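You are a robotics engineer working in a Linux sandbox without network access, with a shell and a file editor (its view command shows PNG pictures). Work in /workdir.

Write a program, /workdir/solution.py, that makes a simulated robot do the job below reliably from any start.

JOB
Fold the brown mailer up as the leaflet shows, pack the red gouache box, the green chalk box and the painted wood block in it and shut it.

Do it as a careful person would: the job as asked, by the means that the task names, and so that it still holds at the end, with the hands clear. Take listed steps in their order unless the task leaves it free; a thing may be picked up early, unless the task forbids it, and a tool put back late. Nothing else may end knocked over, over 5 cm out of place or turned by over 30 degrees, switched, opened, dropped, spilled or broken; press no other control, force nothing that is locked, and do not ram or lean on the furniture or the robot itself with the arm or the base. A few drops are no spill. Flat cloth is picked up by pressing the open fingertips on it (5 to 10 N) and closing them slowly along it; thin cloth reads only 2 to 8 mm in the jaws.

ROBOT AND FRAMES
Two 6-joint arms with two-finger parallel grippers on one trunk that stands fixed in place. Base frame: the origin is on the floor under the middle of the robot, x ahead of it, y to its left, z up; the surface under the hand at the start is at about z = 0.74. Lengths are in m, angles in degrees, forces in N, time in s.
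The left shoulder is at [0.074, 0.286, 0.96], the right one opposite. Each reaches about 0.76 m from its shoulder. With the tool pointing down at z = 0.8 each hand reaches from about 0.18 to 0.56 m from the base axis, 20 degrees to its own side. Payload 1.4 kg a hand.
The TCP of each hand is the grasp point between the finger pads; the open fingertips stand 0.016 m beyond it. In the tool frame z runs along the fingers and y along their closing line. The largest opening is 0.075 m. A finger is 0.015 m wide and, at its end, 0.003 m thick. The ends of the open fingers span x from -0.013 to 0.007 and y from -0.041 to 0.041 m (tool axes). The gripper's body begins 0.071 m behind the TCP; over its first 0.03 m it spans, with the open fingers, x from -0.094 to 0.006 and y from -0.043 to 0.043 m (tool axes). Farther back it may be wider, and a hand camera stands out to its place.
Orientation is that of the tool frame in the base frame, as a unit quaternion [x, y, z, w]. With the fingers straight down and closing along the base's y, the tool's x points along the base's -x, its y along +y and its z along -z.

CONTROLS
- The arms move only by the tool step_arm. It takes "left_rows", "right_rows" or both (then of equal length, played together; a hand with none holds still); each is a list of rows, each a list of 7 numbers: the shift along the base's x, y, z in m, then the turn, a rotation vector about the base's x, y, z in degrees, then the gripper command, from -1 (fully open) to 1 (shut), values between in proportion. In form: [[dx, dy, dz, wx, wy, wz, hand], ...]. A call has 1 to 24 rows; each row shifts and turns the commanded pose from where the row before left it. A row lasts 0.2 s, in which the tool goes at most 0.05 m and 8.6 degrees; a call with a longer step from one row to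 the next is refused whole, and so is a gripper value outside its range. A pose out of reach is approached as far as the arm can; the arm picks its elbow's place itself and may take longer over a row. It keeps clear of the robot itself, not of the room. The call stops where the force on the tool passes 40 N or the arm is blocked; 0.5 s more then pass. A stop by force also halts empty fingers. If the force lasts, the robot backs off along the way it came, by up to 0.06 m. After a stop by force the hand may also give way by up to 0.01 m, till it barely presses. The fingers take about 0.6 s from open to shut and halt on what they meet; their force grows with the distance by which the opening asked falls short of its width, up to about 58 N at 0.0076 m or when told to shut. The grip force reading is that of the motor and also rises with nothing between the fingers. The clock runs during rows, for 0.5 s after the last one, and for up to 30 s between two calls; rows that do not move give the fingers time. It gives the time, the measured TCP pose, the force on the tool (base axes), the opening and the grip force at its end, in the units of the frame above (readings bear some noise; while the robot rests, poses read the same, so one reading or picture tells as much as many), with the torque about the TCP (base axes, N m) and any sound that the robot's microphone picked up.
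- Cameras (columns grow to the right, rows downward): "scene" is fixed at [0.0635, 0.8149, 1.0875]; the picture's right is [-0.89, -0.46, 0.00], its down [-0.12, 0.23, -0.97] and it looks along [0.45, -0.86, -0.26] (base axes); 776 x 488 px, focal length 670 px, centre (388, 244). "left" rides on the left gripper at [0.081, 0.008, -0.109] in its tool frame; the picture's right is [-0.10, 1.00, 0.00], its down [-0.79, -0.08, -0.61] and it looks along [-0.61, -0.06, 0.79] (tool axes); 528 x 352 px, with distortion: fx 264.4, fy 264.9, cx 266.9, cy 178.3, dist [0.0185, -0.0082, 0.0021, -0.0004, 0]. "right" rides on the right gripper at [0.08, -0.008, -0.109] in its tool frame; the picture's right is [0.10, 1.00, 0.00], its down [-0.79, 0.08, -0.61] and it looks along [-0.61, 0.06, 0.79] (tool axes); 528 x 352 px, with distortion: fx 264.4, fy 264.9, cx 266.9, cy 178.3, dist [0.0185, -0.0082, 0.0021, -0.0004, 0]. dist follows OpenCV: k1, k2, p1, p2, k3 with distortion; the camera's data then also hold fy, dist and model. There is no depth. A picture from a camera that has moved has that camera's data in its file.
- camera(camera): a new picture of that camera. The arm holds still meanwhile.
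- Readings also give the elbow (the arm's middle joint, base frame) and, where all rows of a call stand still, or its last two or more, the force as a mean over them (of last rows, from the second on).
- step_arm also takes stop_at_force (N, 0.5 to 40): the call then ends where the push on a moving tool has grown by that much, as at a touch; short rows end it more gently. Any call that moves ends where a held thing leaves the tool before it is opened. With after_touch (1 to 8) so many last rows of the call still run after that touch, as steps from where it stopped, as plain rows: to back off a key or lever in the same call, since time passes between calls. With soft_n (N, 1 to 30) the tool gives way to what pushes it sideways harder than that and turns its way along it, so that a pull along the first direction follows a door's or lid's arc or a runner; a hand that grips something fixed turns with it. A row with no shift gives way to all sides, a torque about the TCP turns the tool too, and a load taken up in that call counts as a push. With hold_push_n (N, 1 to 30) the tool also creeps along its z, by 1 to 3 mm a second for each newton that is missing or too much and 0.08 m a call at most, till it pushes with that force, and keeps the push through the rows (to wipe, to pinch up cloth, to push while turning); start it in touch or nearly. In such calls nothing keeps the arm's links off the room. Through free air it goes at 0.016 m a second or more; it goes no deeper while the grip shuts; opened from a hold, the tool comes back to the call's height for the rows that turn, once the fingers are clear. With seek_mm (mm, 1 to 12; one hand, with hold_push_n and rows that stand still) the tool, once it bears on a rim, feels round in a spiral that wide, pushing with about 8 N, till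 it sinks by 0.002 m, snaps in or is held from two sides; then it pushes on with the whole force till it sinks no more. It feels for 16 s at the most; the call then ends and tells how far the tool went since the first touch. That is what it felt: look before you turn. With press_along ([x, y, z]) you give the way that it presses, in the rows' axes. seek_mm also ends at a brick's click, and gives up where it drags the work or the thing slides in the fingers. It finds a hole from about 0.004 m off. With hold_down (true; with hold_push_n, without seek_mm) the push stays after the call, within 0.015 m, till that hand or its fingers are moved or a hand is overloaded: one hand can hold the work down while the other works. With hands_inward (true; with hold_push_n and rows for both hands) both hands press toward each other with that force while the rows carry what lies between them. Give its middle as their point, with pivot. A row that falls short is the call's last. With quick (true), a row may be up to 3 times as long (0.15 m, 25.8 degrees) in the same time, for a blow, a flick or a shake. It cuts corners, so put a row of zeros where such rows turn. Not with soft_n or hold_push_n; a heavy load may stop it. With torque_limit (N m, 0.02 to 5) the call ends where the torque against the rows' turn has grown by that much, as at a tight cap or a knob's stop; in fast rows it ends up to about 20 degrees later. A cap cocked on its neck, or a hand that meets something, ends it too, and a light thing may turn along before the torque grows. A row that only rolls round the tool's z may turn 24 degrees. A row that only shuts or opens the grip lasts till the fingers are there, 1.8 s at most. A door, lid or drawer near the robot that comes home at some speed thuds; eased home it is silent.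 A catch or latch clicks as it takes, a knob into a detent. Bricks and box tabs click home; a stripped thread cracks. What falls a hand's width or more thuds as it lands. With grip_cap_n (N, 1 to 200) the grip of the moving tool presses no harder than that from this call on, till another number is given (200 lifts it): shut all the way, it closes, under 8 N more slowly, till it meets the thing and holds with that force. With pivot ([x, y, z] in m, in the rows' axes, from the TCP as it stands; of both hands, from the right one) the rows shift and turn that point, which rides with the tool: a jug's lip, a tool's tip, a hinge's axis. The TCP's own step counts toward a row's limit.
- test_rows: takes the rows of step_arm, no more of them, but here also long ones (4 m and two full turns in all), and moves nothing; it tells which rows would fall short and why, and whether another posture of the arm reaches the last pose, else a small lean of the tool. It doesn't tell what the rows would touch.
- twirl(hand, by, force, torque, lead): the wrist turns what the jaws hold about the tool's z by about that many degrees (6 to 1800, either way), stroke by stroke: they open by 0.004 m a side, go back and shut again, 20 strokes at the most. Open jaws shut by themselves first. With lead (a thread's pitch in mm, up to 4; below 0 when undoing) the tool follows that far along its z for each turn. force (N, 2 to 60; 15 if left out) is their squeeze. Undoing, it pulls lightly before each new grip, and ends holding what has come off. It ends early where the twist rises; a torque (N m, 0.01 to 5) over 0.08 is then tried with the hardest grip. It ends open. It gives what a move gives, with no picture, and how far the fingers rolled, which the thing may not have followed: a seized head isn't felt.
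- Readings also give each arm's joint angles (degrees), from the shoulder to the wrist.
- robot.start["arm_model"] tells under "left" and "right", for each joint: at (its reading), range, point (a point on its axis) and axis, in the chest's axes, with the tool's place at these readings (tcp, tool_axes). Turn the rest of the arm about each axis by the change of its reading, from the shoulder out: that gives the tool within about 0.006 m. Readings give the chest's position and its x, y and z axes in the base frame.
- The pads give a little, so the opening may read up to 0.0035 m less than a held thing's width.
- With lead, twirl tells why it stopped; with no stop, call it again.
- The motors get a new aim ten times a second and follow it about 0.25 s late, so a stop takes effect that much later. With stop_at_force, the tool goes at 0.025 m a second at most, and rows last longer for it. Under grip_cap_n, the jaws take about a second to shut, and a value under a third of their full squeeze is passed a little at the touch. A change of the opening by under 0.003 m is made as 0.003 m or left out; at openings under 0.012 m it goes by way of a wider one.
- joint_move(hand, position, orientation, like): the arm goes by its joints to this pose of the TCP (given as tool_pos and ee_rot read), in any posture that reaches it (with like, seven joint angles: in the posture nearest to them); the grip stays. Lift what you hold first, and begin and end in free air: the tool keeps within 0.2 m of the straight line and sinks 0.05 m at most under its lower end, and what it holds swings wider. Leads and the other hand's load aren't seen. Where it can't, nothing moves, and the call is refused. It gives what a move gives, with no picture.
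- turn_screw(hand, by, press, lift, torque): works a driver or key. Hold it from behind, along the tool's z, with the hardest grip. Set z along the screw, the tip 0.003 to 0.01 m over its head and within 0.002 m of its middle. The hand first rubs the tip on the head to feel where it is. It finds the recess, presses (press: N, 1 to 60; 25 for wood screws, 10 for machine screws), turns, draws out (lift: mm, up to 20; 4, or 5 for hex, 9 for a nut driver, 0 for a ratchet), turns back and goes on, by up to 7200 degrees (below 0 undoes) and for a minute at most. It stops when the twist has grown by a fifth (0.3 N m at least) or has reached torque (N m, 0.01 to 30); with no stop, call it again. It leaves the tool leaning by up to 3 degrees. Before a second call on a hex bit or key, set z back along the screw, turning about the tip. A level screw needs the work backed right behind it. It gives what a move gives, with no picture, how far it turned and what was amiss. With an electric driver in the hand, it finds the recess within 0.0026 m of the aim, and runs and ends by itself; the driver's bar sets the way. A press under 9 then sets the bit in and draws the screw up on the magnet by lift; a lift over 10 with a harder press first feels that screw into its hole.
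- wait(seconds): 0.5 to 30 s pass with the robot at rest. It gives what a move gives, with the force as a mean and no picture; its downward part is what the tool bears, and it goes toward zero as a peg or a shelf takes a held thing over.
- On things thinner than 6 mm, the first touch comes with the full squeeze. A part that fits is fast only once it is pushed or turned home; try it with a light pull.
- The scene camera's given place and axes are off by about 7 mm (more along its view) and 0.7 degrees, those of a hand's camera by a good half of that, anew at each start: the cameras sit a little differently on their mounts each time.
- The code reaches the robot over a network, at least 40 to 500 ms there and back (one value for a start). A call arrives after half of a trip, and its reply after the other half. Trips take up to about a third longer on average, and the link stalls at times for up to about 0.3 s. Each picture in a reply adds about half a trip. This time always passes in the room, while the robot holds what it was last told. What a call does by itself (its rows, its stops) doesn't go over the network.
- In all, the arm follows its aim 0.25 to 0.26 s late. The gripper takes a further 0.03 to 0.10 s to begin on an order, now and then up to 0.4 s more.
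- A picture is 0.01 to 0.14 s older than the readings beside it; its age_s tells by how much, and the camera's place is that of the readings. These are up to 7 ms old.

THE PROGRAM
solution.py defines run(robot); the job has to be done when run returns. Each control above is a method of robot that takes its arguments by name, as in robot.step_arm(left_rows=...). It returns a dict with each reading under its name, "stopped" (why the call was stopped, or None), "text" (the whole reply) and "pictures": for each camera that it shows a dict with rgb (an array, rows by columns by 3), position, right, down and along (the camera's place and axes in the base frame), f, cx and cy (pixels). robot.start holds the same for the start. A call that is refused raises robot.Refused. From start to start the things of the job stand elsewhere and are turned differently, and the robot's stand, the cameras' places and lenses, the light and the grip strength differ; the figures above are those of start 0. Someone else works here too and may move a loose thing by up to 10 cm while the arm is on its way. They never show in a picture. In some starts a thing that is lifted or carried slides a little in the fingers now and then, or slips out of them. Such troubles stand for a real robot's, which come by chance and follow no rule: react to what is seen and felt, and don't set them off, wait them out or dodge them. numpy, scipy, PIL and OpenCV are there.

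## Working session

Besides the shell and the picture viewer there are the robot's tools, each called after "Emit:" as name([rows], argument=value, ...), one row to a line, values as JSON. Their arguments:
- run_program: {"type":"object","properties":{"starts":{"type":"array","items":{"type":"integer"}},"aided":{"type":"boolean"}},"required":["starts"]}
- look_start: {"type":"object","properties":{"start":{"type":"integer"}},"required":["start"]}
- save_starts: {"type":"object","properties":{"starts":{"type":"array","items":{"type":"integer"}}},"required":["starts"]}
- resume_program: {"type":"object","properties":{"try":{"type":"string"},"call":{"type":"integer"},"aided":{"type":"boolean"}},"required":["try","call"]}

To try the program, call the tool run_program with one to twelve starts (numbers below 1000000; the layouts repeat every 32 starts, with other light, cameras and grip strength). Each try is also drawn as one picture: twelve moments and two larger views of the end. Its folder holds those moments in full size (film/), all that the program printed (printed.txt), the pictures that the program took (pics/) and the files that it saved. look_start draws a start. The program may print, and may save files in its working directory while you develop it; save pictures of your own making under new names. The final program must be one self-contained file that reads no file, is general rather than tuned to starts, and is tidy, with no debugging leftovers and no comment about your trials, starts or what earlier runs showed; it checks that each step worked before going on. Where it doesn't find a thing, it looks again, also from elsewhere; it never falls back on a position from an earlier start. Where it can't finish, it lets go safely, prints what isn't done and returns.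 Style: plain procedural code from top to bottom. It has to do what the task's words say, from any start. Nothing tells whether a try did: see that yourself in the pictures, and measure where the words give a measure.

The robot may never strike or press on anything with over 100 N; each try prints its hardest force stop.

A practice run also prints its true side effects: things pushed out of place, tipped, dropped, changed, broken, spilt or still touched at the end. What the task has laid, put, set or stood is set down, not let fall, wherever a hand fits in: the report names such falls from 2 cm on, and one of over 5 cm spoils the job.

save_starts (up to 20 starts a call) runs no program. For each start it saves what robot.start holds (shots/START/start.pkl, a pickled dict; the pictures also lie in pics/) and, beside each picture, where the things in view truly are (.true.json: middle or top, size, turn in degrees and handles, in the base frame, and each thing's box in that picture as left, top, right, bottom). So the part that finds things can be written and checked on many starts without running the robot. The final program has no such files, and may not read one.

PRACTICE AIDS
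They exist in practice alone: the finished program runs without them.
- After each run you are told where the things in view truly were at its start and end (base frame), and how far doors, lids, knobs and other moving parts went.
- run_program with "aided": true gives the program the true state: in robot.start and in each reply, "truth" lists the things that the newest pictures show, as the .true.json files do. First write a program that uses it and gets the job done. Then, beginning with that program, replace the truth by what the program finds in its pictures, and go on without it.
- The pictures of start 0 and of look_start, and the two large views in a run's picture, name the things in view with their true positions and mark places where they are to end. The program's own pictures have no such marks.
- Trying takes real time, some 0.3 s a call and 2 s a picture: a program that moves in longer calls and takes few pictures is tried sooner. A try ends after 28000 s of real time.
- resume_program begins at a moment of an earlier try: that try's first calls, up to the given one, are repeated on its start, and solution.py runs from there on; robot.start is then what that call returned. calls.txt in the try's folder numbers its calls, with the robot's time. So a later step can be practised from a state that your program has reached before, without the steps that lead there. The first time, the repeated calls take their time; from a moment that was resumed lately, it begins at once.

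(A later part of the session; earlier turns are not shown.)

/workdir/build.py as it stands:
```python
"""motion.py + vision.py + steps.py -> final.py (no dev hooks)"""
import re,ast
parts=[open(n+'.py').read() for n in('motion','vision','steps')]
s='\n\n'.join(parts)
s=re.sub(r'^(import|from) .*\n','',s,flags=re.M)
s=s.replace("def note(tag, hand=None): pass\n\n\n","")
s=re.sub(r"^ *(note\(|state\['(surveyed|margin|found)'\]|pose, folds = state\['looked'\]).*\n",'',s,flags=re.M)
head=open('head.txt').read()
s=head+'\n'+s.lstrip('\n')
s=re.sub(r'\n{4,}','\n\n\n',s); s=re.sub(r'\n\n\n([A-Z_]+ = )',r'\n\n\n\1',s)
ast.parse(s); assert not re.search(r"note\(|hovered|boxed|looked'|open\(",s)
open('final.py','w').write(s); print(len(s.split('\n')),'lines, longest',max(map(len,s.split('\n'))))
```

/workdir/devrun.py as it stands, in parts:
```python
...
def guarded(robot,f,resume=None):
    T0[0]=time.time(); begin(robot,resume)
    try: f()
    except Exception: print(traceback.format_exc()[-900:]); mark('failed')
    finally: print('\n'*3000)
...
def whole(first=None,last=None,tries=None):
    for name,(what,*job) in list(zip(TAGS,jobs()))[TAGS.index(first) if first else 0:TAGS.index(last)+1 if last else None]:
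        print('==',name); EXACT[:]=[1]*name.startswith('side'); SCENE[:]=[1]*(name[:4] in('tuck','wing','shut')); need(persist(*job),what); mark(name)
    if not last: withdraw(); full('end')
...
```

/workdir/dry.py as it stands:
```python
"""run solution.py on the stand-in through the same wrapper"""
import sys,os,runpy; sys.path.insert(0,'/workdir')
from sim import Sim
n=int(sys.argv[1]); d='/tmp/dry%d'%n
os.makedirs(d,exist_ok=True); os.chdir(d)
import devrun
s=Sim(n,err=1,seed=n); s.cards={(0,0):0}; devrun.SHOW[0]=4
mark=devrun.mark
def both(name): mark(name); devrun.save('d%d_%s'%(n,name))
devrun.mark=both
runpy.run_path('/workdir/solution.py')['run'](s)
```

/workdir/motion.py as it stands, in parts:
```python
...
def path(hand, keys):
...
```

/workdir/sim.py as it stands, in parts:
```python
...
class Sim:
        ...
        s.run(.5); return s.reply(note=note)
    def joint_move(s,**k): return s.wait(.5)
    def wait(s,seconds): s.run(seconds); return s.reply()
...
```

```bash
cd /workdir; cat vision.py
```

```text
import cv2
from scipy.ndimage import map_coordinates
from scipy.optimize import least_squares
from motion import *

CARD = 3.0
BACKLASH = np.array([0.15, 0.07, 0, 0.1, 0.1, 0.15])
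FINGER = np.array([(6.5, 6.5, -9), (6.5, 3.0, 16), (6.5, 0.5, 16), (-5, 0.5, 16), (-19, 1.1, 4)])
# length, width, height, and the share of the top that shows the item's main colour
ITEMS = {'red gouache box': (78, 46, 17, 0.72), 'green chalk box': (72, 42, 16, 0.5), 'painted wood block': (66, 50, 16, 0.9)}
MAP_CORNER, MAP_CELL, MAP_SIZE = np.array([0.0, -700]), 3.0, (300, 500)


def mirrored(half):
    return half + [(-u, v) for u, v in half[::-1]]


def mailer_panels():
    """name: parent, a point of the crease, its axis, outline. In the flat blank u runs along the front wall and v towards the lid."""
    panels = {'base': (None, (0, 0), (1, 0), mirrored([(90.7, -56.5), (90.7, 56.5)])),
              'front': ('base', (0, -56.5), (-1, 0), mirrored([(88.5, -125.2), (88.5, -56.5)])),
              'back': ('base', (0, 56.5), (1, 0), mirrored([(88.5, 56.5), (88.5, 125.7)])),
              'lid': ('back', (0, 125.7), (1, 0), mirrored([(81, 125.7), (81, 235.3)])),
              'tuck': ('lid', (0, 235.3), (1, 0), mirrored([(77, 235.3), (77, 277), (74.5, 288), (66, 296), (55, 299)]))}
    ear = [(87.4, 60), (141, 61), (141, 107), (118, 121), (87.4, 123)]
    for side in (1, -1):
        for name, parent, crease, outline in [
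                ('front ear', 'front', 87.4, [(u, -v) for u, v in ear]), ('back ear', 'back', 87.4, ear),
                ('outer', 'base', 90.7, [(90.7, -57.7), (159.8, -57.7), (159.8, 57.7), (90.7, 57.7)]),
                ('top', ('outer', side), 159.8, [(159.8, -57.7), (166.7, -53.5), (166.7, 53.5), (159.8, 57.7)]),
                ('inner', ('top', side), 166.7, [(166.7, -53.5), (235, -50.6), (235, -40), (237.5, -38), (237.5, -20), (235, -18),
                                                 (235, 18), (237.5, 20), (237.5, 38), (235, 40), (235, 50.6), (166.7, 53.5)]),
                ('wing', 'lid', 79.7, [(79.7, 128), (99.5, 132.7), (109, 138.3), (118.3, 146.2), (130.4, 159.3), (142, 175.5), (142, 208), (79.7, 230)])]:
            panels[name, side] = (parent, (side * crease, 0), (0, -side), [(side * u, v) for u, v in outline])
    return panels


def along_edges(corners, spacing, shortest=0):
    points, directions = [], []
    for a, b in zip(corners, corners[1:]):
        length = np.linalg.norm(b - a)
        if length > shortest:
            count = max(1, int(length / spacing))
            points += [a + (b - a) * (i + 0.5) / count for i in range(count)]
            directions += [(b - a) / length] * count
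    return np.array(points), np.array(directions)


def panel_edges():
    """For points along all panel edges: the panel's number, the point, the edge's direction and the way out of the panel."""
    parts = []
    for i, corners in enumerate(CORNERS):
        points, directions = along_edges(np.vstack([corners, corners[:1]]), 5, shortest=10)
        outward = np.cross(directions, [0, 0, 1])
        outward *= np.sign(((points - corners.mean(0)) * outward).sum())
        parts.append((np.full(len(points), i), points, directions, outward))
    return [np.concatenate(part) for part in zip(*parts)]


PANELS = mailer_panels()
CORNERS = [np.c_[outline, np.zeros(len(outline))] for *_, outline in PANELS.values()]
EDGES = panel_edges()


def panel_frames(pose, folds):
    """Rotations and shifts that take each panel from the flat blank to its place in the room."""
    frames = {None: (rot_z(pose[2]), np.array([pose[0], pose[1], TABLE + CARD / 2]))}
    for name, (parent, point, axis, _) in PANELS.items():
        rot, shift = frames[parent]
        folded = rot @ turn_matrix(np.multiply([*axis, 0], folds[name])) if folds.get(name) else rot
        frames[name] = folded, shift + (rot - folded) @ [*point, 0]
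    return [np.array(part[1:]) for part in zip(*frames.values())]


def placed(frames, panel, points):
    return np.einsum('nij,nj->ni', frames[0][panel], points) + frames[1][panel]


def given_camera(shot):
    return 1000 * np.array(shot['position']), turn_matrix(turn_vector(np.array([shot['right'], shot['down'], shot['along']]).T))


def start_arm(hand):
    pos, rot = read_pose(hand)
    eye, axes = given_camera(state['reply']['pictures'][HANDS[hand]])
    mount = rot.T @ (eye - pos), rot.T @ axes
    state[hand] = dict(offsets=np.zeros(6), shift=np.zeros(3), mount=mount, given_mount=mount)
    start_from_readings(hand)


def picture_from(hand, shot):
    arm = state[hand]
    eye, axes = given_camera(shot)
    rot = axes @ arm['given_mount'][1].T
    joints = inverse(hand, eye - rot @ arm['given_mount'][0], rot)[0] - BACKLASH * arm['heading']
    rgb = cv2.GaussianBlur(shot['rgb'].astype(np.float32), (0, 0), 0.7)
    warmth = (rgb[..., 0] - rgb[..., 1]) / (rgb.sum(2) + 20)
    blueness = (rgb[..., 2] - rgb[..., 1]) / (rgb.sum(2) + 20)
    if 'table_colour' not in arm:
        lit = rgb.mean(2) > 70
        green = lit & (warmth + blueness < np.percentile((warmth + blueness)[lit], 8) + 0.04)
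        arm['table_colour'] = np.median(warmth[green]), np.median(blueness[green])
    return dict(hand=hand, joints=joints, gap=read_gap(hand), rgb=rgb,
                warmth=(warmth - arm['table_colour'][0]) / 0.105, blueness=(blueness - arm['table_colour'][1]) / 0.105,
                lens=(shot['f'], shot.get('fy', shot['f']), shot['cx'], shot['cy'], *shot.get('dist', [0] * 5)))


def take_picture(hand):
    return picture_from(hand, state['robot'].camera(camera=HANDS[hand])['pictures'][HANDS[hand]])


def mounted(mount, change):
    return mount[0] + change[3:6], turn_matrix(change[:3]) @ mount[1]


def camera_of(picture, arm=None):
    arm = arm or state[picture['hand']]
    pos, rot = forward(picture['hand'], picture['joints'] + arm['offsets'])
    return pos + arm['shift'] + rot @ arm['mount'][0], rot @ arm['mount'][1], picture['lens']


def project(camera, points):
    pos, axes, (fx, fy, cx, cy, k1, k2, p1, p2, _) = camera
    local = (points - pos) @ axes
    depth = np.maximum(local[..., 2], 1)
    x, y = local[..., 0] / depth, local[..., 1] / depth
    r = np.minimum(x * x + y * y, 2.5)
    bend = 1 + k1 * r + k2 * r * r
    x, y = x * bend + 2 * p1 * x * y + p2 * (r + 2 * x * x), y * bend + p1 * (r + 2 * y * y) + 2 * p2 * x * y
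    return np.stack([fx * x + cx, fy * y + cy], -1)


def sample(image, pixels):
    return map_coordinates(image, [pixels[..., 1], pixels[..., 0]], order=1, cval=np.nan)


def across(camera, points, directions, outward):
    """Pixels of points on edges, and there the picture's unit normals to the edges."""
    pixels = project(camera, points)
    normals = (project(camera, points + directions) - pixels)[:, ::-1] * [1, -1]
    normals /= np.linalg.norm(normals, axis=1, keepdims=True) + 1e-9
    return pixels, normals * np.sign(((project(camera, points + outward) - pixels) * normals).sum(1, keepdims=True))


def profiles(image, pixels, normals, reach):
    return sample(image, pixels[:, None] + np.arange(-reach - 3, reach + 3.1, 0.5)[:, None] * normals[:, None])


def steepest(values, allowed, reach):
    """Place and height of the steepest allowed rise in each profile."""
    rise = np.nan_to_num(values[:, 8:-4] - values[:, 4:-8])
    best = (rise * allowed).argmax(1).clip(1, rise.shape[1] - 2)
    rows = np.arange(len(best))
    a, b, c = rise[rows, best - 1], rise[rows, best], rise[rows, best + 1]
    return (best + np.clip((c - a) / (2 * (2 * b - a - c) + 1e-9), -1, 1)) / 2 - reach, b * allowed[rows, best]


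def misses(camera, points, pixels, normals):
    return ((project(camera, points) - pixels) * normals).sum(1)


def find_finger_edges(picture, mount, reach):
    parts = []
    for side in (1, -1):
        points, directions = along_edges((FINGER + [0, picture['gap'] / 2, 0]) * [1, side, 1], 2.5)
        parts.append((points, directions, (points - [0, side * (picture['gap'] / 2 + 3), -15]) / 20))
    points, directions, outward = [np.vstack(part) for part in zip(*parts)]
    pixels, normals = across((*mount, picture['lens']), points, directions, outward)
    values = profiles(picture['rgb'].mean(2), pixels, normals, reach)
    shift, height = steepest(values, (values[:, :-12] < 85) & (values[:, 12:] > 1.6 * values[:, :-12]), reach)
    return points[height > 15], (pixels + shift[:, None] * normals)[height > 15], normals[height > 15]


def silhouette(camera, frames, shape):
    mask = np.zeros(shape, np.uint8)
    for corners, rot, shift in zip(CORNERS, *frames):
        slab = np.vstack([corners + [0, 0, CARD / 2], corners - [0, 0, CARD / 2]]) @ rot.T + shift
        cv2.fillConvexPoly(mask, cv2.convexHull(np.int32(8 * project(camera, slab).clip(-3000, 3000))), 1, shift=3)
    return mask


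def find_outline(picture, camera, frames, reach):
    """Where the mailer's outline really stands out against the table: panel, point on it, pixel, normal."""
    panel, points, directions, outward = EDGES
    turned = (frames[0], 0 * frames[1])
    directions, outward = placed(turned, panel, directions), placed(turned, panel, outward)
    middle = placed(frames, panel, points)
    pixels, normals = across(camera, middle, directions, outward)
    face = np.sign(((project(camera, middle + frames[0][panel, :, 2]) - pixels) * normals).sum(1))
    points = points + np.outer(face, [0, 0, CARD / 2])
    pixels = project(camera, placed(frames, panel, points))
    covered = silhouette(camera, frames, picture['warmth'].shape).astype(np.float32)
    clear = sample(covered, pixels + 2.5 * normals) + sample(covered, pixels + 5 * normals) < 0.1
    values = -profiles(picture['warmth'], pixels[clear], normals[clear], reach)
    shift, height = steepest(values, (values[:, :-12] < -0.65) & (values[:, 12:] > -0.35), reach)
    found = np.flatnonzero(clear)[height > 0.3]
    return panel[found], points[found], pixels[found] + shift[height > 0.3, None] * normals[found], normals[found]


def map_points(up=0):
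    cells = np.moveaxis(np.indices(MAP_SIZE), 0, -1) * MAP_CELL + MAP_CORNER
    return np.dstack([cells, np.full(MAP_SIZE, TABLE + up)])


def map_mask(polygons):
    mask = np.zeros(MAP_SIZE, np.uint8)
    for corners in polygons:
        cv2.fillPoly(mask, [np.int32(8 * (corners[:, :2] - MAP_CORNER)[:, ::-1] / MAP_CELL)], 1, shift=3)
    return mask


def footprint(pose, folds={}):
    return map_mask([corners @ rot.T + shift for corners, rot, shift in zip(CORNERS, *panel_frames(pose, folds))])


def search_blank(picture):
    """Best match of the flat blank in one picture: score (1 is perfect) and pose."""
    pixels = project(camera_of(picture), map_points())
    warmth, light = sample(picture['warmth'], pixels), sample(picture['rgb'].mean(2), pixels)
    seen = np.float32(1.0 * ((abs(warmth - 1) < 0.45) & (light > 55)) - ((warmth < 0.3) & (light > 55)))
    half, middle, best = 110, np.array(MAP_SIZE) // 2, (-1, None)
    seen = np.pad(seen, half)
    for yaw in range(-180, 180, 4):
        inside = footprint([*(MAP_CORNER + middle * MAP_CELL), yaw])[middle[0] - half:middle[0] + half + 1, middle[1] - half:middle[1] + half + 1]
        inner, rim = inside - cv2.erode(inside, np.ones((17, 17))), cv2.dilate(inside, np.ones((17, 17))) - inside
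        template = np.float32(inner / inner.sum() + inside / inside.sum() - 2.0 * rim / rim.sum()) / 4
        _, score, _, (j, i) = cv2.minMaxLoc(cv2.matchTemplate(seen, template, cv2.TM_CCORR))
        if score > best[0]:
            best = score, np.array([*(MAP_CORNER + MAP_CELL * np.array([i, j])), yaw])
    return best


def calibrate(views, pose):
    """Fits the blank's pose and both arms' joint offsets, places and camera mounts. views: a picture and a first guess of the pose in it.
    Also gives for each picture the number of outline points that agree."""
    def arms_of(x):
        return {hand: dict(offsets=own[:6], shift=own[12:], mount=mounted(state[hand]['given_mount'], own[6:12]))
                for hand, own in zip(HANDS, np.split(x[3:], 2))}

    def residuals(x):
        frames, arms, parts = panel_frames(x[:3], {}), arms_of(x), [x[3:] / np.tile(np.repeat([3, 3.5, 0.3, 3.5, 8], 3), 2)]
        for picture, (panel, points, *found), fingers in zip(pictures, outlines, finger_edges):
            arm = arms[picture['hand']]
            parts.append(0.3 * misses(camera_of(picture, arm), placed(frames, panel, points), *found))
            parts.append(0.5 * misses((*arm['mount'], picture['lens']), *fingers))
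        for picture in pictures[-2:]:
            arm = arms[picture['hand']]
            parts.append((forward(picture['hand'], picture['joints'] + arm['offsets'])[0] + arm['shift'] - forward(picture['hand'], picture['joints'])[0]) / 8)
        return np.concatenate(parts)

    x = np.r_[pose, np.zeros(30)]
    for reach, count in [(14, 2), (9, 2), (16, None), (9, None), (5, None), (3, None)]:
        pictures, arms = [picture for picture, _ in views[:count]], arms_of(x)
        outlines = [find_outline(picture, camera_of(picture, arms[picture['hand']]), panel_frames(guess if reach == 14 else x[:3], {}), reach)
                    for picture, guess in views[:count]]
        finger_edges = [find_finger_edges(picture, arms[picture['hand']]['mount'], reach) for picture in pictures]
        x = least_squares(residuals, x, loss='soft_l1', f_scale=max(reach / 8, 0.6), ftol=1e-4, x_scale='jac').x
    frames, arms = panel_frames(x[:3], {}), arms_of(x)
    return x[:3], arms, [(abs(misses(camera_of(picture, arms[picture['hand']]), placed(frames, panel, points), *found)) < 2).sum()
                         for picture, (panel, points, *found) in zip(pictures, outlines)]


def fit_mailer(pictures, pose, folds, loose={}, reaches=(16, 9, 5, 3), doubt=(15, 15, 5)):
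    """Refines the pose and the loose creases (name: doubt in degrees). Also gives the number of outline points that agree."""
    first = np.r_[pose, [folds.get(name, 0) for name in loose]]
    cameras = [camera_of(picture) for picture in pictures]
    frames_of = lambda x: panel_frames(x[:3], {**folds, **dict(zip(loose, x[3:]))})

    def residuals(x):
        frames = frames_of(x)
        errors = [0.3 * misses(camera, placed(frames, panel, points), *found) for camera, (panel, points, *found) in zip(cameras, outlines)]
        return np.concatenate([(x - first) / np.r_[doubt, list(loose.values())], *errors])

    x = first
    for reach in reaches:
        outlines = [find_outline(picture, camera, frames_of(x), reach) for picture, camera in zip(pictures, cameras)]
        fit = least_squares(residuals, x, loss='soft_l1', f_scale=max(reach / 16, 0.4), ftol=1e-4)
        x = fit.x
    return x[:3], {**folds, **dict(zip(loose, x[3:]))}, int((abs(fit.fun[len(x):]) < 0.75).sum())


def card_coloured(picture):
    return (abs(picture['warmth'] - 1.15) < 0.55) & (picture['blueness'] < -0.22) & (picture['rgb'].mean(2) > 30)


def bare_table(picture):
    return (abs(picture['warmth']) < 0.4) & (abs(picture['blueness']) < 0.3) & (picture['rgb'].mean(2) > 45)


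def before_table(picture):
    """Pixels that have the table behind them. Elsewhere the floor and the furniture may look like card."""
    mask = np.zeros(picture['warmth'].shape, np.uint8)
    pos, axes, _ = camera = camera_of(picture)
    points = map_points()[state['table']]
    points = points[(points - pos) @ axes[:, 2] > 60]
    columns, rows = np.int32(project(camera, points).round()).T
    inside = (columns >= 0) & (columns < mask.shape[1]) & (rows >= 0) & (rows < mask.shape[0])
    mask[rows[inside], columns[inside]] = 1
    return cv2.morphologyEx(mask, cv2.MORPH_CLOSE, np.ones((9, 9))) > 0


def card_or_table(picture):
    return np.float32(card_coloured(picture) & before_table(picture)) - bare_table(picture)


def search_mailer(pictures, pose, folds, loose):
    """Coarse match of the mailer's silhouette, by its pose and the loose creases, starting from what is expected."""
    views = [(camera_of(picture), card_or_table(picture)) for picture in pictures]
    expected = x = np.r_[[folds.get(name, 0) for name in loose], pose]

    def match(x):
        frames = panel_frames(x[-3:], {**folds, **dict(zip(loose, x))})
        return sum(seen[silhouette(camera, frames, seen.shape) > 0].sum() for camera, seen in views) - 3 * abs(x - expected).sum()

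    for step in (24, 12, 12, 6, 3):
        for i, way in enumerate(np.diag([1] * len(loose) + [1, 1, 0.3])):
            trials = x + np.outer(step * np.arange(-4, 5), way)
            x = max((trial for trial in trials if i >= len(loose) or -15 < trial[i] < 125), key=match, default=x)
    return x[-3:], {**folds, **dict(zip(loose, x))}


def nearest_panels(camera, frames, rays):
    """For every second pixel, the number (from 1) of the panel that is seen there."""
    nearness, panels = np.zeros(rays.shape[:2], np.float32), np.zeros(rays.shape[:2], np.uint8)
    for number, (corners, rot, shift) in enumerate(zip(CORNERS, *frames), 1):
        outline = np.int32(4 * project(camera, corners @ rot.T + shift).clip(-3000, 3000))
        inside = cv2.fillPoly(np.zeros_like(panels), [outline], 1, shift=3) > 0
        near = rays @ rot[:, 2] / ((shift - camera[0]) @ rot[:, 2])
        inside &= near > nearness
        nearness[inside], panels[inside] = near[inside], number
    return panels


def search_crease(pictures, pose, folds, name):
    """The angle of one crease at which the silhouette matches and each panel is evenly lit. This also tells card in front of card."""
    angles = np.arange(-6, 121, 6)
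    scores, shapes = np.zeros(len(angles)), [panel_frames(pose, {**folds, name: angle}) for angle in angles]
    for picture in pictures:
        _, axes, (fx, fy, cx, cy, *_) = camera = camera_of(picture)
        rows, columns = np.indices(picture['warmth'].shape)[:, ::2, ::2]
        rays = np.dstack([(columns - cx) / fx, (rows - cy) / fy, np.ones(rows.shape)]) @ axes.T
        card, seen, light = card_coloured(picture)[::2, ::2], card_or_table(picture)[::2, ::2], np.log(picture['rgb'].mean(2)[::2, ::2] + 10)
        for i, frames in enumerate(shapes):
            panels = nearest_panels(camera, frames, rays)
            panel, lit = panels[card & (panels > 0)], light[card & (panels > 0)]
            mean = np.bincount(panel, lit) / np.maximum(np.bincount(panel), 1)
            scores[i] += seen[panels > 0].sum() - 2 * np.minimum(abs(lit - mean[panel]), 0.6).sum()
    return float(angles[scores.argmax()])


def table_seen(pictures):
    """Map of the places at which some picture shows the bare table."""
    seen = np.zeros(MAP_SIZE, bool)
    for picture in pictures:
        seen |= sample(np.float32(bare_table(picture)), project(camera_of(picture), map_points())) > 0.9
    return seen


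def looks_like(item, picture, in_box):
    warmth, blueness, light = picture['warmth'], picture['blueness'], picture['rgb'].mean(2)
    if item == 'red gouache box':
        return (warmth > 2) & (blueness > -0.5) & (light > 25)
    if item == 'green chalk box':
        return (warmth < (-0.3 if in_box else -0.6)) & (blueness < 0.6) & (blueness > -0.8) & (light > 20)
    table = np.float32(bare_table(picture))
    table_light = cv2.GaussianBlur(light * table, (0, 0), 15) / (cv2.GaussianBlur(table, (0, 0), 15) + 0.01)
    return (blueness > 0.3) & (blueness < 1.6) & (warmth < 0.9) & (light > np.maximum(0.7 * table_light, 60))


def search_item(item, picture, near, radius, floor=0):
    """Best match of an item's top around a place, if it lies this high above the table: score (1 is usual) and pose."""
    length, width, height, coloured = ITEMS[item]
    grid = lambda half: np.moveaxis(np.indices((2 * half + 1,) * 2) - half, 0, -1) * MAP_CELL
    cells = grid(int(radius / MAP_CELL) + 25) + near[:2]
    pixels = project(camera_of(picture), np.insert(cells, 2, TABLE + floor + height, axis=2))
    alike = np.nan_to_num(sample(np.float32(looks_like(item, picture, floor > 0)), pixels))
    foreign = alike + np.nan_to_num(sample(np.float32(~bare_table(picture)), pixels), nan=1) * (0 if floor else 0.5)
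    best = -1, None
    for yaw in range(0, 180, 6):
        outside = (abs(grid(25) @ rot_z(yaw)[:2, :2]) - [length / 2, width / 2]).max(2)
        inside, rim = np.float32((outside < 0) * (1 + (outside > -9))), np.float32((outside > 3) & (outside < 27))
        scores = cv2.matchTemplate(alike, inside / inside.sum(), cv2.TM_CCORR) - cv2.matchTemplate(foreign, rim / rim.sum(), cv2.TM_CCORR)
        _, score, _, (j, i) = cv2.minMaxLoc(scores / coloured)
        if score > best[0]:
            best = score, np.r_[cells[i + 25, j + 25], yaw]
    return best


def fit_item(item, picture, pose, floor=0):
    """Refines an item's pose on its outline. Also gives the share of the outline that agrees."""
    length, width, height, _ = ITEMS[item]
    corners = np.array([(1, 1, 0), (-1, 1, 0), (-1, -1, 0), (1, -1, 0), (1, 1, 0)]) * [length / 2, width / 2, 0]
    points, directions = along_edges(corners, 4)
    outward = np.cross(directions, [0, 0, 1])
    camera, colour = camera_of(picture), np.log(picture['rgb'] + 30)
    lying = lambda pose, points: points @ rot_z(pose[2]).T + [*pose[:2], TABLE + floor]
    points[:, 2] = height * (((camera[0] - lying(pose, points)) * (outward @ rot_z(pose[2]).T)).sum(1) < 0)
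    for reach in (9, 5, 3):
        pixels, normals = across(camera, lying(pose, points), directions @ rot_z(pose[2]).T, outward @ rot_z(pose[2]).T)
        values = np.stack([profiles(colour[..., i], pixels, normals, reach) for i in range(3)], -1)
        values = values - values[:, -1:]
        values = -np.minimum(np.linalg.norm(values - 0.7 * values.mean(2, keepdims=True), axis=2), 0.4)
        shift, rise = steepest(values, values[:, 12:] > -0.08, reach)
        found = rise > 0.04
        target = (pixels + shift[:, None] * normals)[found], normals[found]
        fit = least_squares(lambda x: np.r_[(x - pose) / 15, misses(camera, lying(x, points[found]), *target)], pose, loss='cauchy', f_scale=reach / 4)
        pose = fit.x
    return pose, (abs(fit.fun[3:]) < 2).sum() / len(points)
```

```bash
cd /workdir; sed -i 's/^    def joint_move(s,\*\*k): return s.wait(.5)/&\n    def test_rows(s,**k): return {"text":"every row is in reach"}/' sim.py; cat > wrapper.py <<'E'
import sys; sys.path.insert(0,'/workdir')
from devrun import *
def run(robot): guarded(robot,lambda:whole())
E
cp wrapper.py solution.py; nproc; time ./drys 3 6
```

```text
2
--- 3: MARK failed call 500 real 356
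236 472 centred l e(1,3,0) w1 F(0,0,0) g15 F=85 box(5,0,0)  {lf1|F 8 lf-1|F 10} <lbe|lO 8 lbe|lt 154>
         agree 781/1 tuck -10/21 err[-1.5  0.9  0. ]  WRONG tuck
         agree 770/1 tuck 47/70 err[-1.7  0.9  0.1]  WRONG tuck
         agree 760/1 tuck 48/73 err[-1.9  1.3  0.3]  WRONG tuck
356 719 centred l e(1,3,0) w1 F(0,0,0) g15 F=86 box(0,-2,0)  {lf1|F 8 lf-1|F 11} <rbe|rt 122 lbe|lO 7 lbe|lt 143>
         agree 795/1 tuck 50/73 err[-1.6  0.8  0.1]  WRONG tuck
         agree 768/1 tuck 49/75 err[-1.7  1.   0.3]  WRONG tuck
         agree 759/1 tuck 49/76 err[-1.7  1.5  0.2]  WRONG tuck
392 787 centred r e(0,2,1) w0 F(0,0,0) g15 F=86 box(-1,-3,0)  {rf1|F 8 rf-1|F 9} <rbe|rt 122 lbe|lO 7 lbe|lt 143>
         agree 780/1 tuck 50/76 err[-1.4  1.1  0.2]  WRONG tuck
         agree 757/1 tuck 49/77 err[-1.8  1.   0.2]  WRONG tuck
         agree 768/1 tuck 52/78 err[-1.6  1.3  0.2]  WRONG tuck
428 856 centred r e(0,2,1) w0 F(0,0,0) g15 F=86 box(-3,-3,1)  {rf1|F 8 rf-1|F 9} <rbe|rt 122 lbe|lO 7 lbe|lt 143>
         agree 769/1 tuck 52/78 err[-1.4  0.8  0.4]  WRONG tuck
         agree 769/1 tuck 49/78 err[-1.8  0.8  0.2]  WRONG tuck
         agree 766/1 tuck 54/78 err[-1.6  1.3  0.1]  WRONG tuck
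464 925 centred r e(0,2,1) w0 F(0,0,0) g15 F=86 box(-5,-3,0)  {rf1|F 10 rf-1|F 9} <rbe|rt 122 lbe|lO 7 lbe|lt 142>
         agree 782/1 tuck 48/78 err[-1.5  0.8  0.3]  WRONG tuck
         agree 770/1 tuck 49/78 err[-1.8  1.   0.4]  WRONG tuck
487 967 centred r e(0,2,1) w0 F(0,0,0) g15 F=86 box(-5,-3,0)  {rf1|F 8 rf-1|F 9} <rbe|rt 110 lbe|lO 7 lbe|lt 134>
         agree 775/1 tuck 50/78 err[-1.4  0.9  0.4]  WRONG tuck
    raise Trouble(what)
motion.Trouble: folding the tuck
--- 6: MARK failed call 520 real 409
238 466 centred l e(1,1,1) w0 F(0,0,0) g15 F=85 box(4,4,0)  {lf1|F 8 lf-1|F 10} <lbe|lt 21>
         agree 789/1 tuck -9/18 err[-0.9 -3.  -0.4]  WRONG tuck
         agree 792/1 tuck 49/70 err[-1.1 -2.9 -0.1]  WRONG tuck
363 722 centred l e(1,1,1) w0 F(0,0,0) g15 F=85 box(3,2,0)  {lf1|F 8 lf-1|F 10} <rbe|rt 13 lbe|lt 15>
         agree 799/1 tuck 47/70 err[-1.  -3.3 -0.2]  WRONG tuck
         agree 790/1 tuck 53/73 err[-1.1 -3.2 -0.1]  WRONG tuck
         agree 790/1 tuck 54/75 err[-1.1 -2.6 -0. ]  WRONG tuck
399 790 centred r e(0,2,0) w0 F(0,0,0) g15 F=85 box(0,2,1)  {rf1|F 8 rf-1|F 9} <rbe|rt 12 lbe|lt 15>
         agree 798/1 tuck 54/75 err[-1.  -3.1 -0.1]  WRONG tuck
         agree 774/1 tuck 54/76 err[-1.  -3.2 -0.2]  WRONG tuck
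         agree 773/1 tuck 54/77 err[-1.  -2.7  0.1]  WRONG tuck
435 858 centred r e(0,2,0) w0 F(0,0,0) g15 F=85 box(-1,2,1)  {rf1|F 8 rf-1|F 9} <rbe|rt 11 lbe|lt 13>
         agree 779/1 tuck 54/77 err[-0.9 -3.2 -0.2]  WRONG tuck
         agree 763/1 tuck 54/78 err[-1.  -3.2 -0. ]  WRONG tuck
         agree 776/1 tuck 54/78 err[-1.  -2.8 -0. ]  WRONG tuck
471 926 centred r e(0,2,0) w0 F(0,0,0) g15 F=85 box(-2,2,1)  {rf1|F 8 rf-1|F 9} <rbe|rt 11 lbe|lt 13>
         agree 793/1 tuck 53/78 err[-1.1 -3.3 -0.2]  WRONG tuck
         agree 774/1 tuck 54/78 err[-1.  -3.2 -0.1]  WRONG tuck
         agree 761/1 tuck 54/79 err[-1.  -2.8  0. ]  WRONG tuck
507 995 centred r e(0,2,0) w0 F(0,0,0) g15 F=85 box(-3,2,1)  {rf1|F 8 rf-1|F 9} <rbe|rt 10 lbe|lt 12>
         agree 782/1 tuck 53/78 err[-1.  -3.3 -0.2]  WRONG tuck
    raise Trouble(what)
motion.Trouble: folding the tuck
real	6m50.006s
user	12m41.455s
sys	0m0.461s
```

```bash
cd /workdir; grep -v '^$' /tmp/d6.txt | grep -o "Lid=[-0-9]*\| B=[-0-9]*" | tr '\n' ' ' | tail -c 400; echo; for d in runs/063_start*; do echo "$d $(grep -v '^$' $d/printed.txt | awk '/^== tuck/,/^== wing\+1/' | grep -o "tuck [-0-9]*/[-0-9?]*" | tr '\n' ' ') lid: $(grep -v '^$' $d/printed.txt | awk '/^== survey/,/^== wing\+1/' | grep -o "Lid=[-0-9]*" | tr '\n' ' ' | tail -c 60)"; done
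```

```text
 B=76 Lid=5  B=41 Lid=2  B=46  B=140  B=85  B=77  B=86  B=83  B=81  B=77  B=86  B=75 Lid=-1  B=80  B=87  B=83 Lid=8 Lid=2 Lid=8 Lid=2 Lid=8 Lid=2 Lid=8 Lid=2 Lid=8 Lid=2 Lid=8 Lid=2 Lid=8 Lid=2 Lid=8 Lid=2 Lid=8 Lid=2 Lid=8 Lid=2 
runs/063_start57  lid: 
runs/063_start58 tuck 1/5 tuck 76/72  lid: 
runs/063_start59 tuck 3/6 tuck 70/71  lid: 
runs/063_start60 tuck -0/? tuck 79/76  lid: 
runs/063_start61 tuck 3/8 tuck 79/74  lid: 
runs/063_start62 tuck 5/7 tuck 77/74  lid: 
runs/063_start63 tuck 2/7 tuck 78/74  lid: 
runs/063_start64 tuck 1/6 tuck 73/70  lid: 
runs/063_start65 tuck 6/7 tuck 76/73  lid: 
runs/063_start66 tuck 3/6 tuck 73/69  lid: 
runs/063_start67 tuck 2/8 tuck 80/76 tuck 78/75  lid: 
runs/063_start68 tuck 5/7 tuck 80/75  lid: 
```

```bash
cd /workdir; sed -i 's/^s=Sim(n,err=1,seed=n);/devrun.OVERRIDE[:]=[1]; &/' dry.py
cat > undefined.py <<'E'
import sys,dis,runpy,builtins,types,ast
src=open(sys.argv[1]).read(); g=runpy.run_path(sys.argv[1]); used=set()
def walk(c):
    for i in dis.get_instructions(c):
        if i.opname in('LOAD_GLOBAL','LOAD_NAME'):
            used.add(i.argval)
            if i.argval not in g and not hasattr(builtins,i.argval): print('undefined',i.argval,c.co_name)
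    for k in c.co_consts:
        if isinstance(k,types.CodeType): walk(k)
walk(compile(src,'x','exec'))
print('unused',[n for n in g if n not in used and not n.startswith('__')])
E
python3 build.py; python3 undefined.py final.py
```

```text
1538 lines, longest 180
unused ['run']
```

Emit:
run_program(starts=[57,69,70,71,72,73,74,75,76,77,78,79], aided=true)

```text
start 57: the program ran to its end; ended at 1155 s after 446 calls; force stops 0; side effects: none; picture: runs/065_start57/film.png
truly, at the start (base frame, m): brown mailer middle [0.405, 0.103, 0.741], turned -127.0 degrees; red gouache box middle [0.272, -0.252, 0.748], turned -105.0 degrees; brown mailer inside top [0.408, 0.101, 0.743], turned -127.0 degrees; green chalk box middle [0.492, -0.27, 0.748], turned -72.0 degrees; painted wood block middle [0.377, 0.397, 0.748], turned -13.0 degrees; brown mailer front wall middle [0.332, 0.157, 0.741], turned to 0.0 degrees (shut 90.0, open 0.0); brown mailer right front ear middle [0.266, 0.066, 0.741], turned to -0.0 degrees (shut 90.0, open 0.0); brown mailer right inner wall middle [0.286, -0.058, 0.741], turned to 0.0 degrees (shut 90.0, open 0.0); brown mailer right wall top middle [0.308, -0.028, 0.741], turned to 0.0 degrees (shut 90.0, open 0.0); brown mailer right outer wall middle [0.33, 0.002, 0.741], turned to -0.0 degrees (shut 90.0, open 0.0); brown mailer right back ear middle [0.41, -0.041, 0.741], turned to 0.0 degrees (shut 90.0, open 0.0); brown mailer left front ear middle [0.4, 0.247, 0.741], turned to -0.0 degrees (shut 90.0, open 0.0); brown mailer left outer wall middle [0.48, 0.204, 0.741], turned to -0.0 degrees (shut 90.0, open 0.0); brown mailer back wall middle [0.478, 0.049, 0.741], turned to -0.0 degrees (shut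 90.0, open 0.0); brown mailer right lid wing middle [0.487, -0.089, 0.741], turned to 0.0 degrees (shut 90.0, open 0.0); brown mailer left wall top middle [0.502, 0.234, 0.741], turned to 0.0 degrees (shut 90.0, open 0.0)
truly, at the end (base frame, m): brown mailer left wall top middle [0.399, 0.088, 0.811], turned to 84.1 degrees (shut 90.0, open 0.0); brown mailer right wall top middle [0.387, -0.087, 0.81], turned to 93.0 degrees (shut 90.0, open 0.0); brown mailer left front ear middle [0.368, 0.09, 0.775], turned to 89.5 degrees (shut 90.0, open 0.0); brown mailer left outer wall middle [0.4, 0.091, 0.776], turned to 89.6 degrees (shut 90.0, open 0.0); brown mailer right outer wall middle [0.387, -0.09, 0.776], turned to 89.6 degrees (shut 90.0, open 0.0); brown mailer left inner wall middle [0.399, 0.084, 0.777], turned to 95.3 degrees (shut 90.0, open 0.0); brown mailer left lid wing middle [0.4, 0.076, 0.783], turned to 98.1 degrees (shut 90.0, open 0.0); brown mailer right lid wing middle [0.389, -0.075, 0.783], turned to 98.8 degrees (shut 90.0, open 0.0); brown mailer lid middle [0.393, 0.001, 0.808], turned to 91.3 degrees (shut 90.0, open 0.0); brown mailer front wall middle [0.336, 0.004, 0.776], turned to 89.3 degrees (shut 90.0, open 0.0); brown mailer back wall middle [0.449, -0.003, 0.776], turned to 91.1 degrees (shut 90.0, open 0.0); yellow cloth middle [0.577, -0.525, 0.761], its own corners [[0.519, -0.5, 0.741], [0.549, -0.61, 0.741], [0.608, -0.615, 0.741], [0.672, -0.413, 0.741]], 27% lying open; blue t-shirt middle [0.581, 0.638, 0.772], its own corners (two of the hem, then the upper outer ends) [[0.586, 0.559, 0.741], [0.577, 0.631, 0.741], [0.679, 0.687, 0.741], [0.504, 0.583, 0.741]], the middle of its top edge [0.603, 0.722, 0.745], 21%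 lying open
truly, parts that move: brown mailer front wall turns from 90 (shut) to 0 (open) degrees: 0 at the start, 0 to 138.9 on the way, 89.3 at the end; brown mailer right front ear turns from 90 (shut) to 0 (open) degrees: -0 at the start, -7.8 to 171.5 on the way, 89.5 at the end; brown mailer right inner wall turns from 90 (shut) to 0 (open) degrees: 0 at the start, 0 to 133.4 on the way, 86.4 at the end; brown mailer right wall top turns from 90 (shut) to 0 (open) degrees: 0 at the start, -1.4 to 94 on the way, 93 at the end; brown mailer right outer wall turns from 90 (shut) to 0 (open) degrees: -0 at the start, -0 to 90.4 on the way, 89.6 at the end; brown mailer right back ear turns from 90 (shut) to 0 (open) degrees: 0 at the start, -10 to 156 on the way, 89.5 at the end; brown mailer left front ear turns from 90 (shut) to 0 (open) degrees: -0 at the start, -7.8 to 167.6 on the way, 89.5 at the end; brown mailer left outer wall turns from 90 (shut) to 0 (open) degrees: -0 at the start, -0 to 92.8 on the way, 89.6 at the end

start 69: the program ran to its end; ended at 1020 s after 465 calls; force stops 0; side effects: none; picture: runs/065_start69/film.png
truly, at the start (base frame, m): brown mailer middle [0.467, 0.015, 0.741], turned -91.0 degrees; red gouache box middle [0.375, -0.299, 0.748], turned 39.0 degrees; brown mailer inside top [0.471, 0.015, 0.743], turned -91.0 degrees; green chalk box middle [0.564, -0.279, 0.748], turned 1.0 degrees; painted wood block middle [0.472, 0.367, 0.748], turned 141.0 degrees; brown mailer left front ear middle [0.38, 0.129, 0.741], turned to -0.0 degrees (shut 90.0, open 0.0); brown mailer right front ear middle [0.376, -0.096, 0.741], turned to -0.0 degrees (shut 90.0, open 0.0); brown mailer front wall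 middle [0.377, 0.016, 0.741], turned to 0.0 degrees (shut 90.0, open 0.0); brown mailer right inner wall middle [0.464, -0.186, 0.741], turned to 0.0 degrees (shut 90.0, open 0.0); brown mailer right wall top middle [0.465, -0.149, 0.741], turned to 0.0 degrees (shut 90.0, open 0.0); brown mailer right outer wall middle [0.465, -0.111, 0.741], turned to -0.0 degrees (shut 90.0, open 0.0); brown mailer left outer wall middle [0.469, 0.14, 0.741], turned to -0.0 degrees (shut 90.0, open 0.0); brown mailer left wall top middle [0.47, 0.178, 0.741], turned to 0.0 degrees (shut 90.0, open 0.0); brown mailer left inner wall middle [0.471, 0.215, 0.741], turned to 0.0 degrees (shut 90.0, open 0.0); brown mailer right back ear middle [0.555, -0.099, 0.741], turned to 0.0 degrees (shut 90.0, open 0.0); brown mailer left back ear middle [0.559, 0.126, 0.741], turned to 0.0 degrees (shut 90.0, open 0.0)
truly, at the end (base frame, m): brown mailer left wall top middle [0.398, 0.091, 0.811], turned to 85.3 degrees (shut 90.0, open 0.0); brown mailer right wall top middle [0.392, -0.085, 0.81], turned to 91.8 degrees (shut 90.0, open 0.0); brown mailer left front ear middle [0.367, 0.092, 0.775], turned to 89.5 degrees (shut 90.0, open 0.0); brown mailer left outer wall middle [0.398, 0.094, 0.776], turned to 89.6 degrees (shut 90.0, open 0.0); brown mailer left inner wall middle [0.398, 0.087, 0.777], turned to 94.1 degrees (shut 90.0, open 0.0); brown mailer right outer wall middle [0.392, -0.088, 0.776], turned to 89.6 degrees (shut 90.0, open 0.0); brown mailer left lid wing middle [0.4, 0.079, 0.783], turned to 98.1 degrees (shut 90.0, open 0.0); brown mailer right lid wing middle [0.394, -0.073, 0.783], turned to 97.5 degrees (shut 90.0, open 0.0); brown mailer lid middle [0.396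, 0.003, 0.808], turned to 91.4 degrees (shut 90.0, open 0.0); brown mailer front wall middle [0.338, 0.005, 0.776], turned to 89.3 degrees (shut 90.0, open 0.0); brown mailer back wall middle [0.451, 0.001, 0.776], turned to 91.1 degrees (shut 90.0, open 0.0); yellow cloth middle [0.677, -0.525, 0.761], its own corners [[0.619, -0.5, 0.741], [0.649, -0.61, 0.741], [0.708, -0.615, 0.741], [0.772, -0.413, 0.741]], 27% lying open
truly, parts that move: brown mailer left front ear turns from 90 (shut) to 0 (open) degrees: -0 at the start, -6.7 to 171.4 on the way, 89.5 at the end; brown mailer right front ear turns from 90 (shut) to 0 (open) degrees: -0 at the start, -6.7 to 172 on the way, 89.5 at the end; brown mailer front wall turns from 90 (shut) to 0 (open) degrees: 0 at the start, 0 to 138.3 on the way, 89.3 at the end; brown mailer right inner wall turns from 90 (shut) to 0 (open) degrees: 0 at the start, 0 to 134 on the way, 87.6 at the end; brown mailer right wall top turns from 90 (shut) to 0 (open) degrees: 0 at the start, -0.3 to 92.2 on the way, 91.8 at the end; brown mailer right outer wall turns from 90 (shut) to 0 (open) degrees: -0 at the start, -0 to 90.5 on the way, 89.6 at the end; brown mailer left outer wall turns from 90 (shut) to 0 (open) degrees: -0 at the start, -0 to 93.1 on the way, 89.6 at the end; brown mailer left wall top turns from 90 (shut) to 0 (open) degrees: 0 at the start, -1.4 to 86.5 on the way, 85.3 at the end

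start 70: the program ran to its end; ended at 1015 s after 452 calls; force stops 0; side effects: none; picture: runs/065_start70/film.png
truly, at the start (base frame, m): brown mailer middle [0.301, -0.007, 0.741], turned -83.0 degrees; red gouache box middle [0.226, -0.385, 0.748], turned -120.0 degrees; brown mailer inside top [0.305, -0.007, 0.743], turned -83.0 degrees; green chalk box middle [0.346, -0.372, 0.748], turned 7.0 degrees; painted wood block middle [0.38, 0.318, 0.748], turned -53.0 degrees; brown mailer right inner wall middle [0.324, -0.206, 0.741], turned to 0.0 degrees (shut 90.0, open 0.0); brown mailer right wall top middle [0.32, -0.169, 0.741], turned to 0.0 degrees (shut 90.0, open 0.0); brown mailer left outer wall middle [0.287, 0.118, 0.741], turned to -0.0 degrees (shut 90.0, open 0.0); brown mailer left front ear middle [0.199, 0.095, 0.741], turned to -0.0 degrees (shut 90.0, open 0.0); brown mailer right outer wall middle [0.316, -0.132, 0.741], turned to -0.0 degrees (shut 90.0, open 0.0); brown mailer front wall middle [0.211, -0.017, 0.741], turned to 0.0 degrees (shut 90.0, open 0.0); brown mailer left wall top middle [0.282, 0.155, 0.741], turned to 0.0 degrees (shut 90.0, open 0.0); brown mailer right back ear middle [0.403, -0.109, 0.741], turned to 0.0 degrees (shut 90.0, open 0.0); brown mailer left back ear middle [0.377, 0.115, 0.741], turned to 0.0 degrees (shut 90.0, open 0.0); brown mailer left inner wall middle [0.278, 0.192, 0.741], turned to 0.0 degrees (shut 90.0, open 0.0); brown mailer back wall middle [0.392, 0.003, 0.741], turned to -0.0 degrees (shut 90.0, open 0.0)
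truly, at the end (base frame, m): brown mailer left wall top middle [0.403, 0.093, 0.811], turned to 87.5 degrees (shut 90.0, open 0.0); brown mailer right wall top middle [0.382, -0.082, 0.81], turned to 93.1 degrees (shut 90.0, open 0.0); brown mailer left front ear middle [0.372, 0.096, 0.775], turned to 89.5 degrees (shut 90.0, open 0.0); brown mailer left outer wall middle [0.403, 0.096, 0.776], turned to 89.6 degrees (shut 90.0, open 0.0); brown mailer right outer wall middle [0.382, -0.085, 0.776], turned to 89.6 degrees (shut 90.0, open 0.0); brown mailer left inner wall middle [0.403, 0.089, 0.777], turned to 91.9 degrees (shut 90.0, open 0.0); brown mailer left lid wing middle [0.403, 0.081, 0.783], turned to 97.7 degrees (shut 90.0, open 0.0); brown mailer right inner wall middle [0.382, -0.078, 0.776], turned to 86.3 degrees (shut 90.0, open 0.0); brown mailer right lid wing middle [0.385, -0.07, 0.783], turned to 97.8 degrees (shut 90.0, open 0.0); brown mailer lid middle [0.393, 0.005, 0.808], turned to 91.4 degrees (shut 90.0, open 0.0); brown mailer front wall middle [0.336, 0.012, 0.776], turned to 89.4 degrees (shut 90.0, open 0.0); blue t-shirt middle [0.531, 0.538, 0.772], its own corners (two of the hem, then the upper outer ends) [[0.535, 0.459, 0.741], [0.527, 0.531, 0.741], [0.629, 0.587, 0.741], [0.454, 0.483, 0.741]], the middle of its top edge [0.553, 0.622, 0.745], 21% lying open; brown mailer back wall middle [0.448, -0.001, 0.776], turned to 91.0 degrees (shut 90.0, open 0.0); yellow cloth middle [0.527, -0.625, 0.761], its own corners [[0.469, -0.6, 0.741], [0.499, -0.71, 0.741], [0.558, -0.715, 0.741], [0.622, -0.513, 0.741]], 27% lying open
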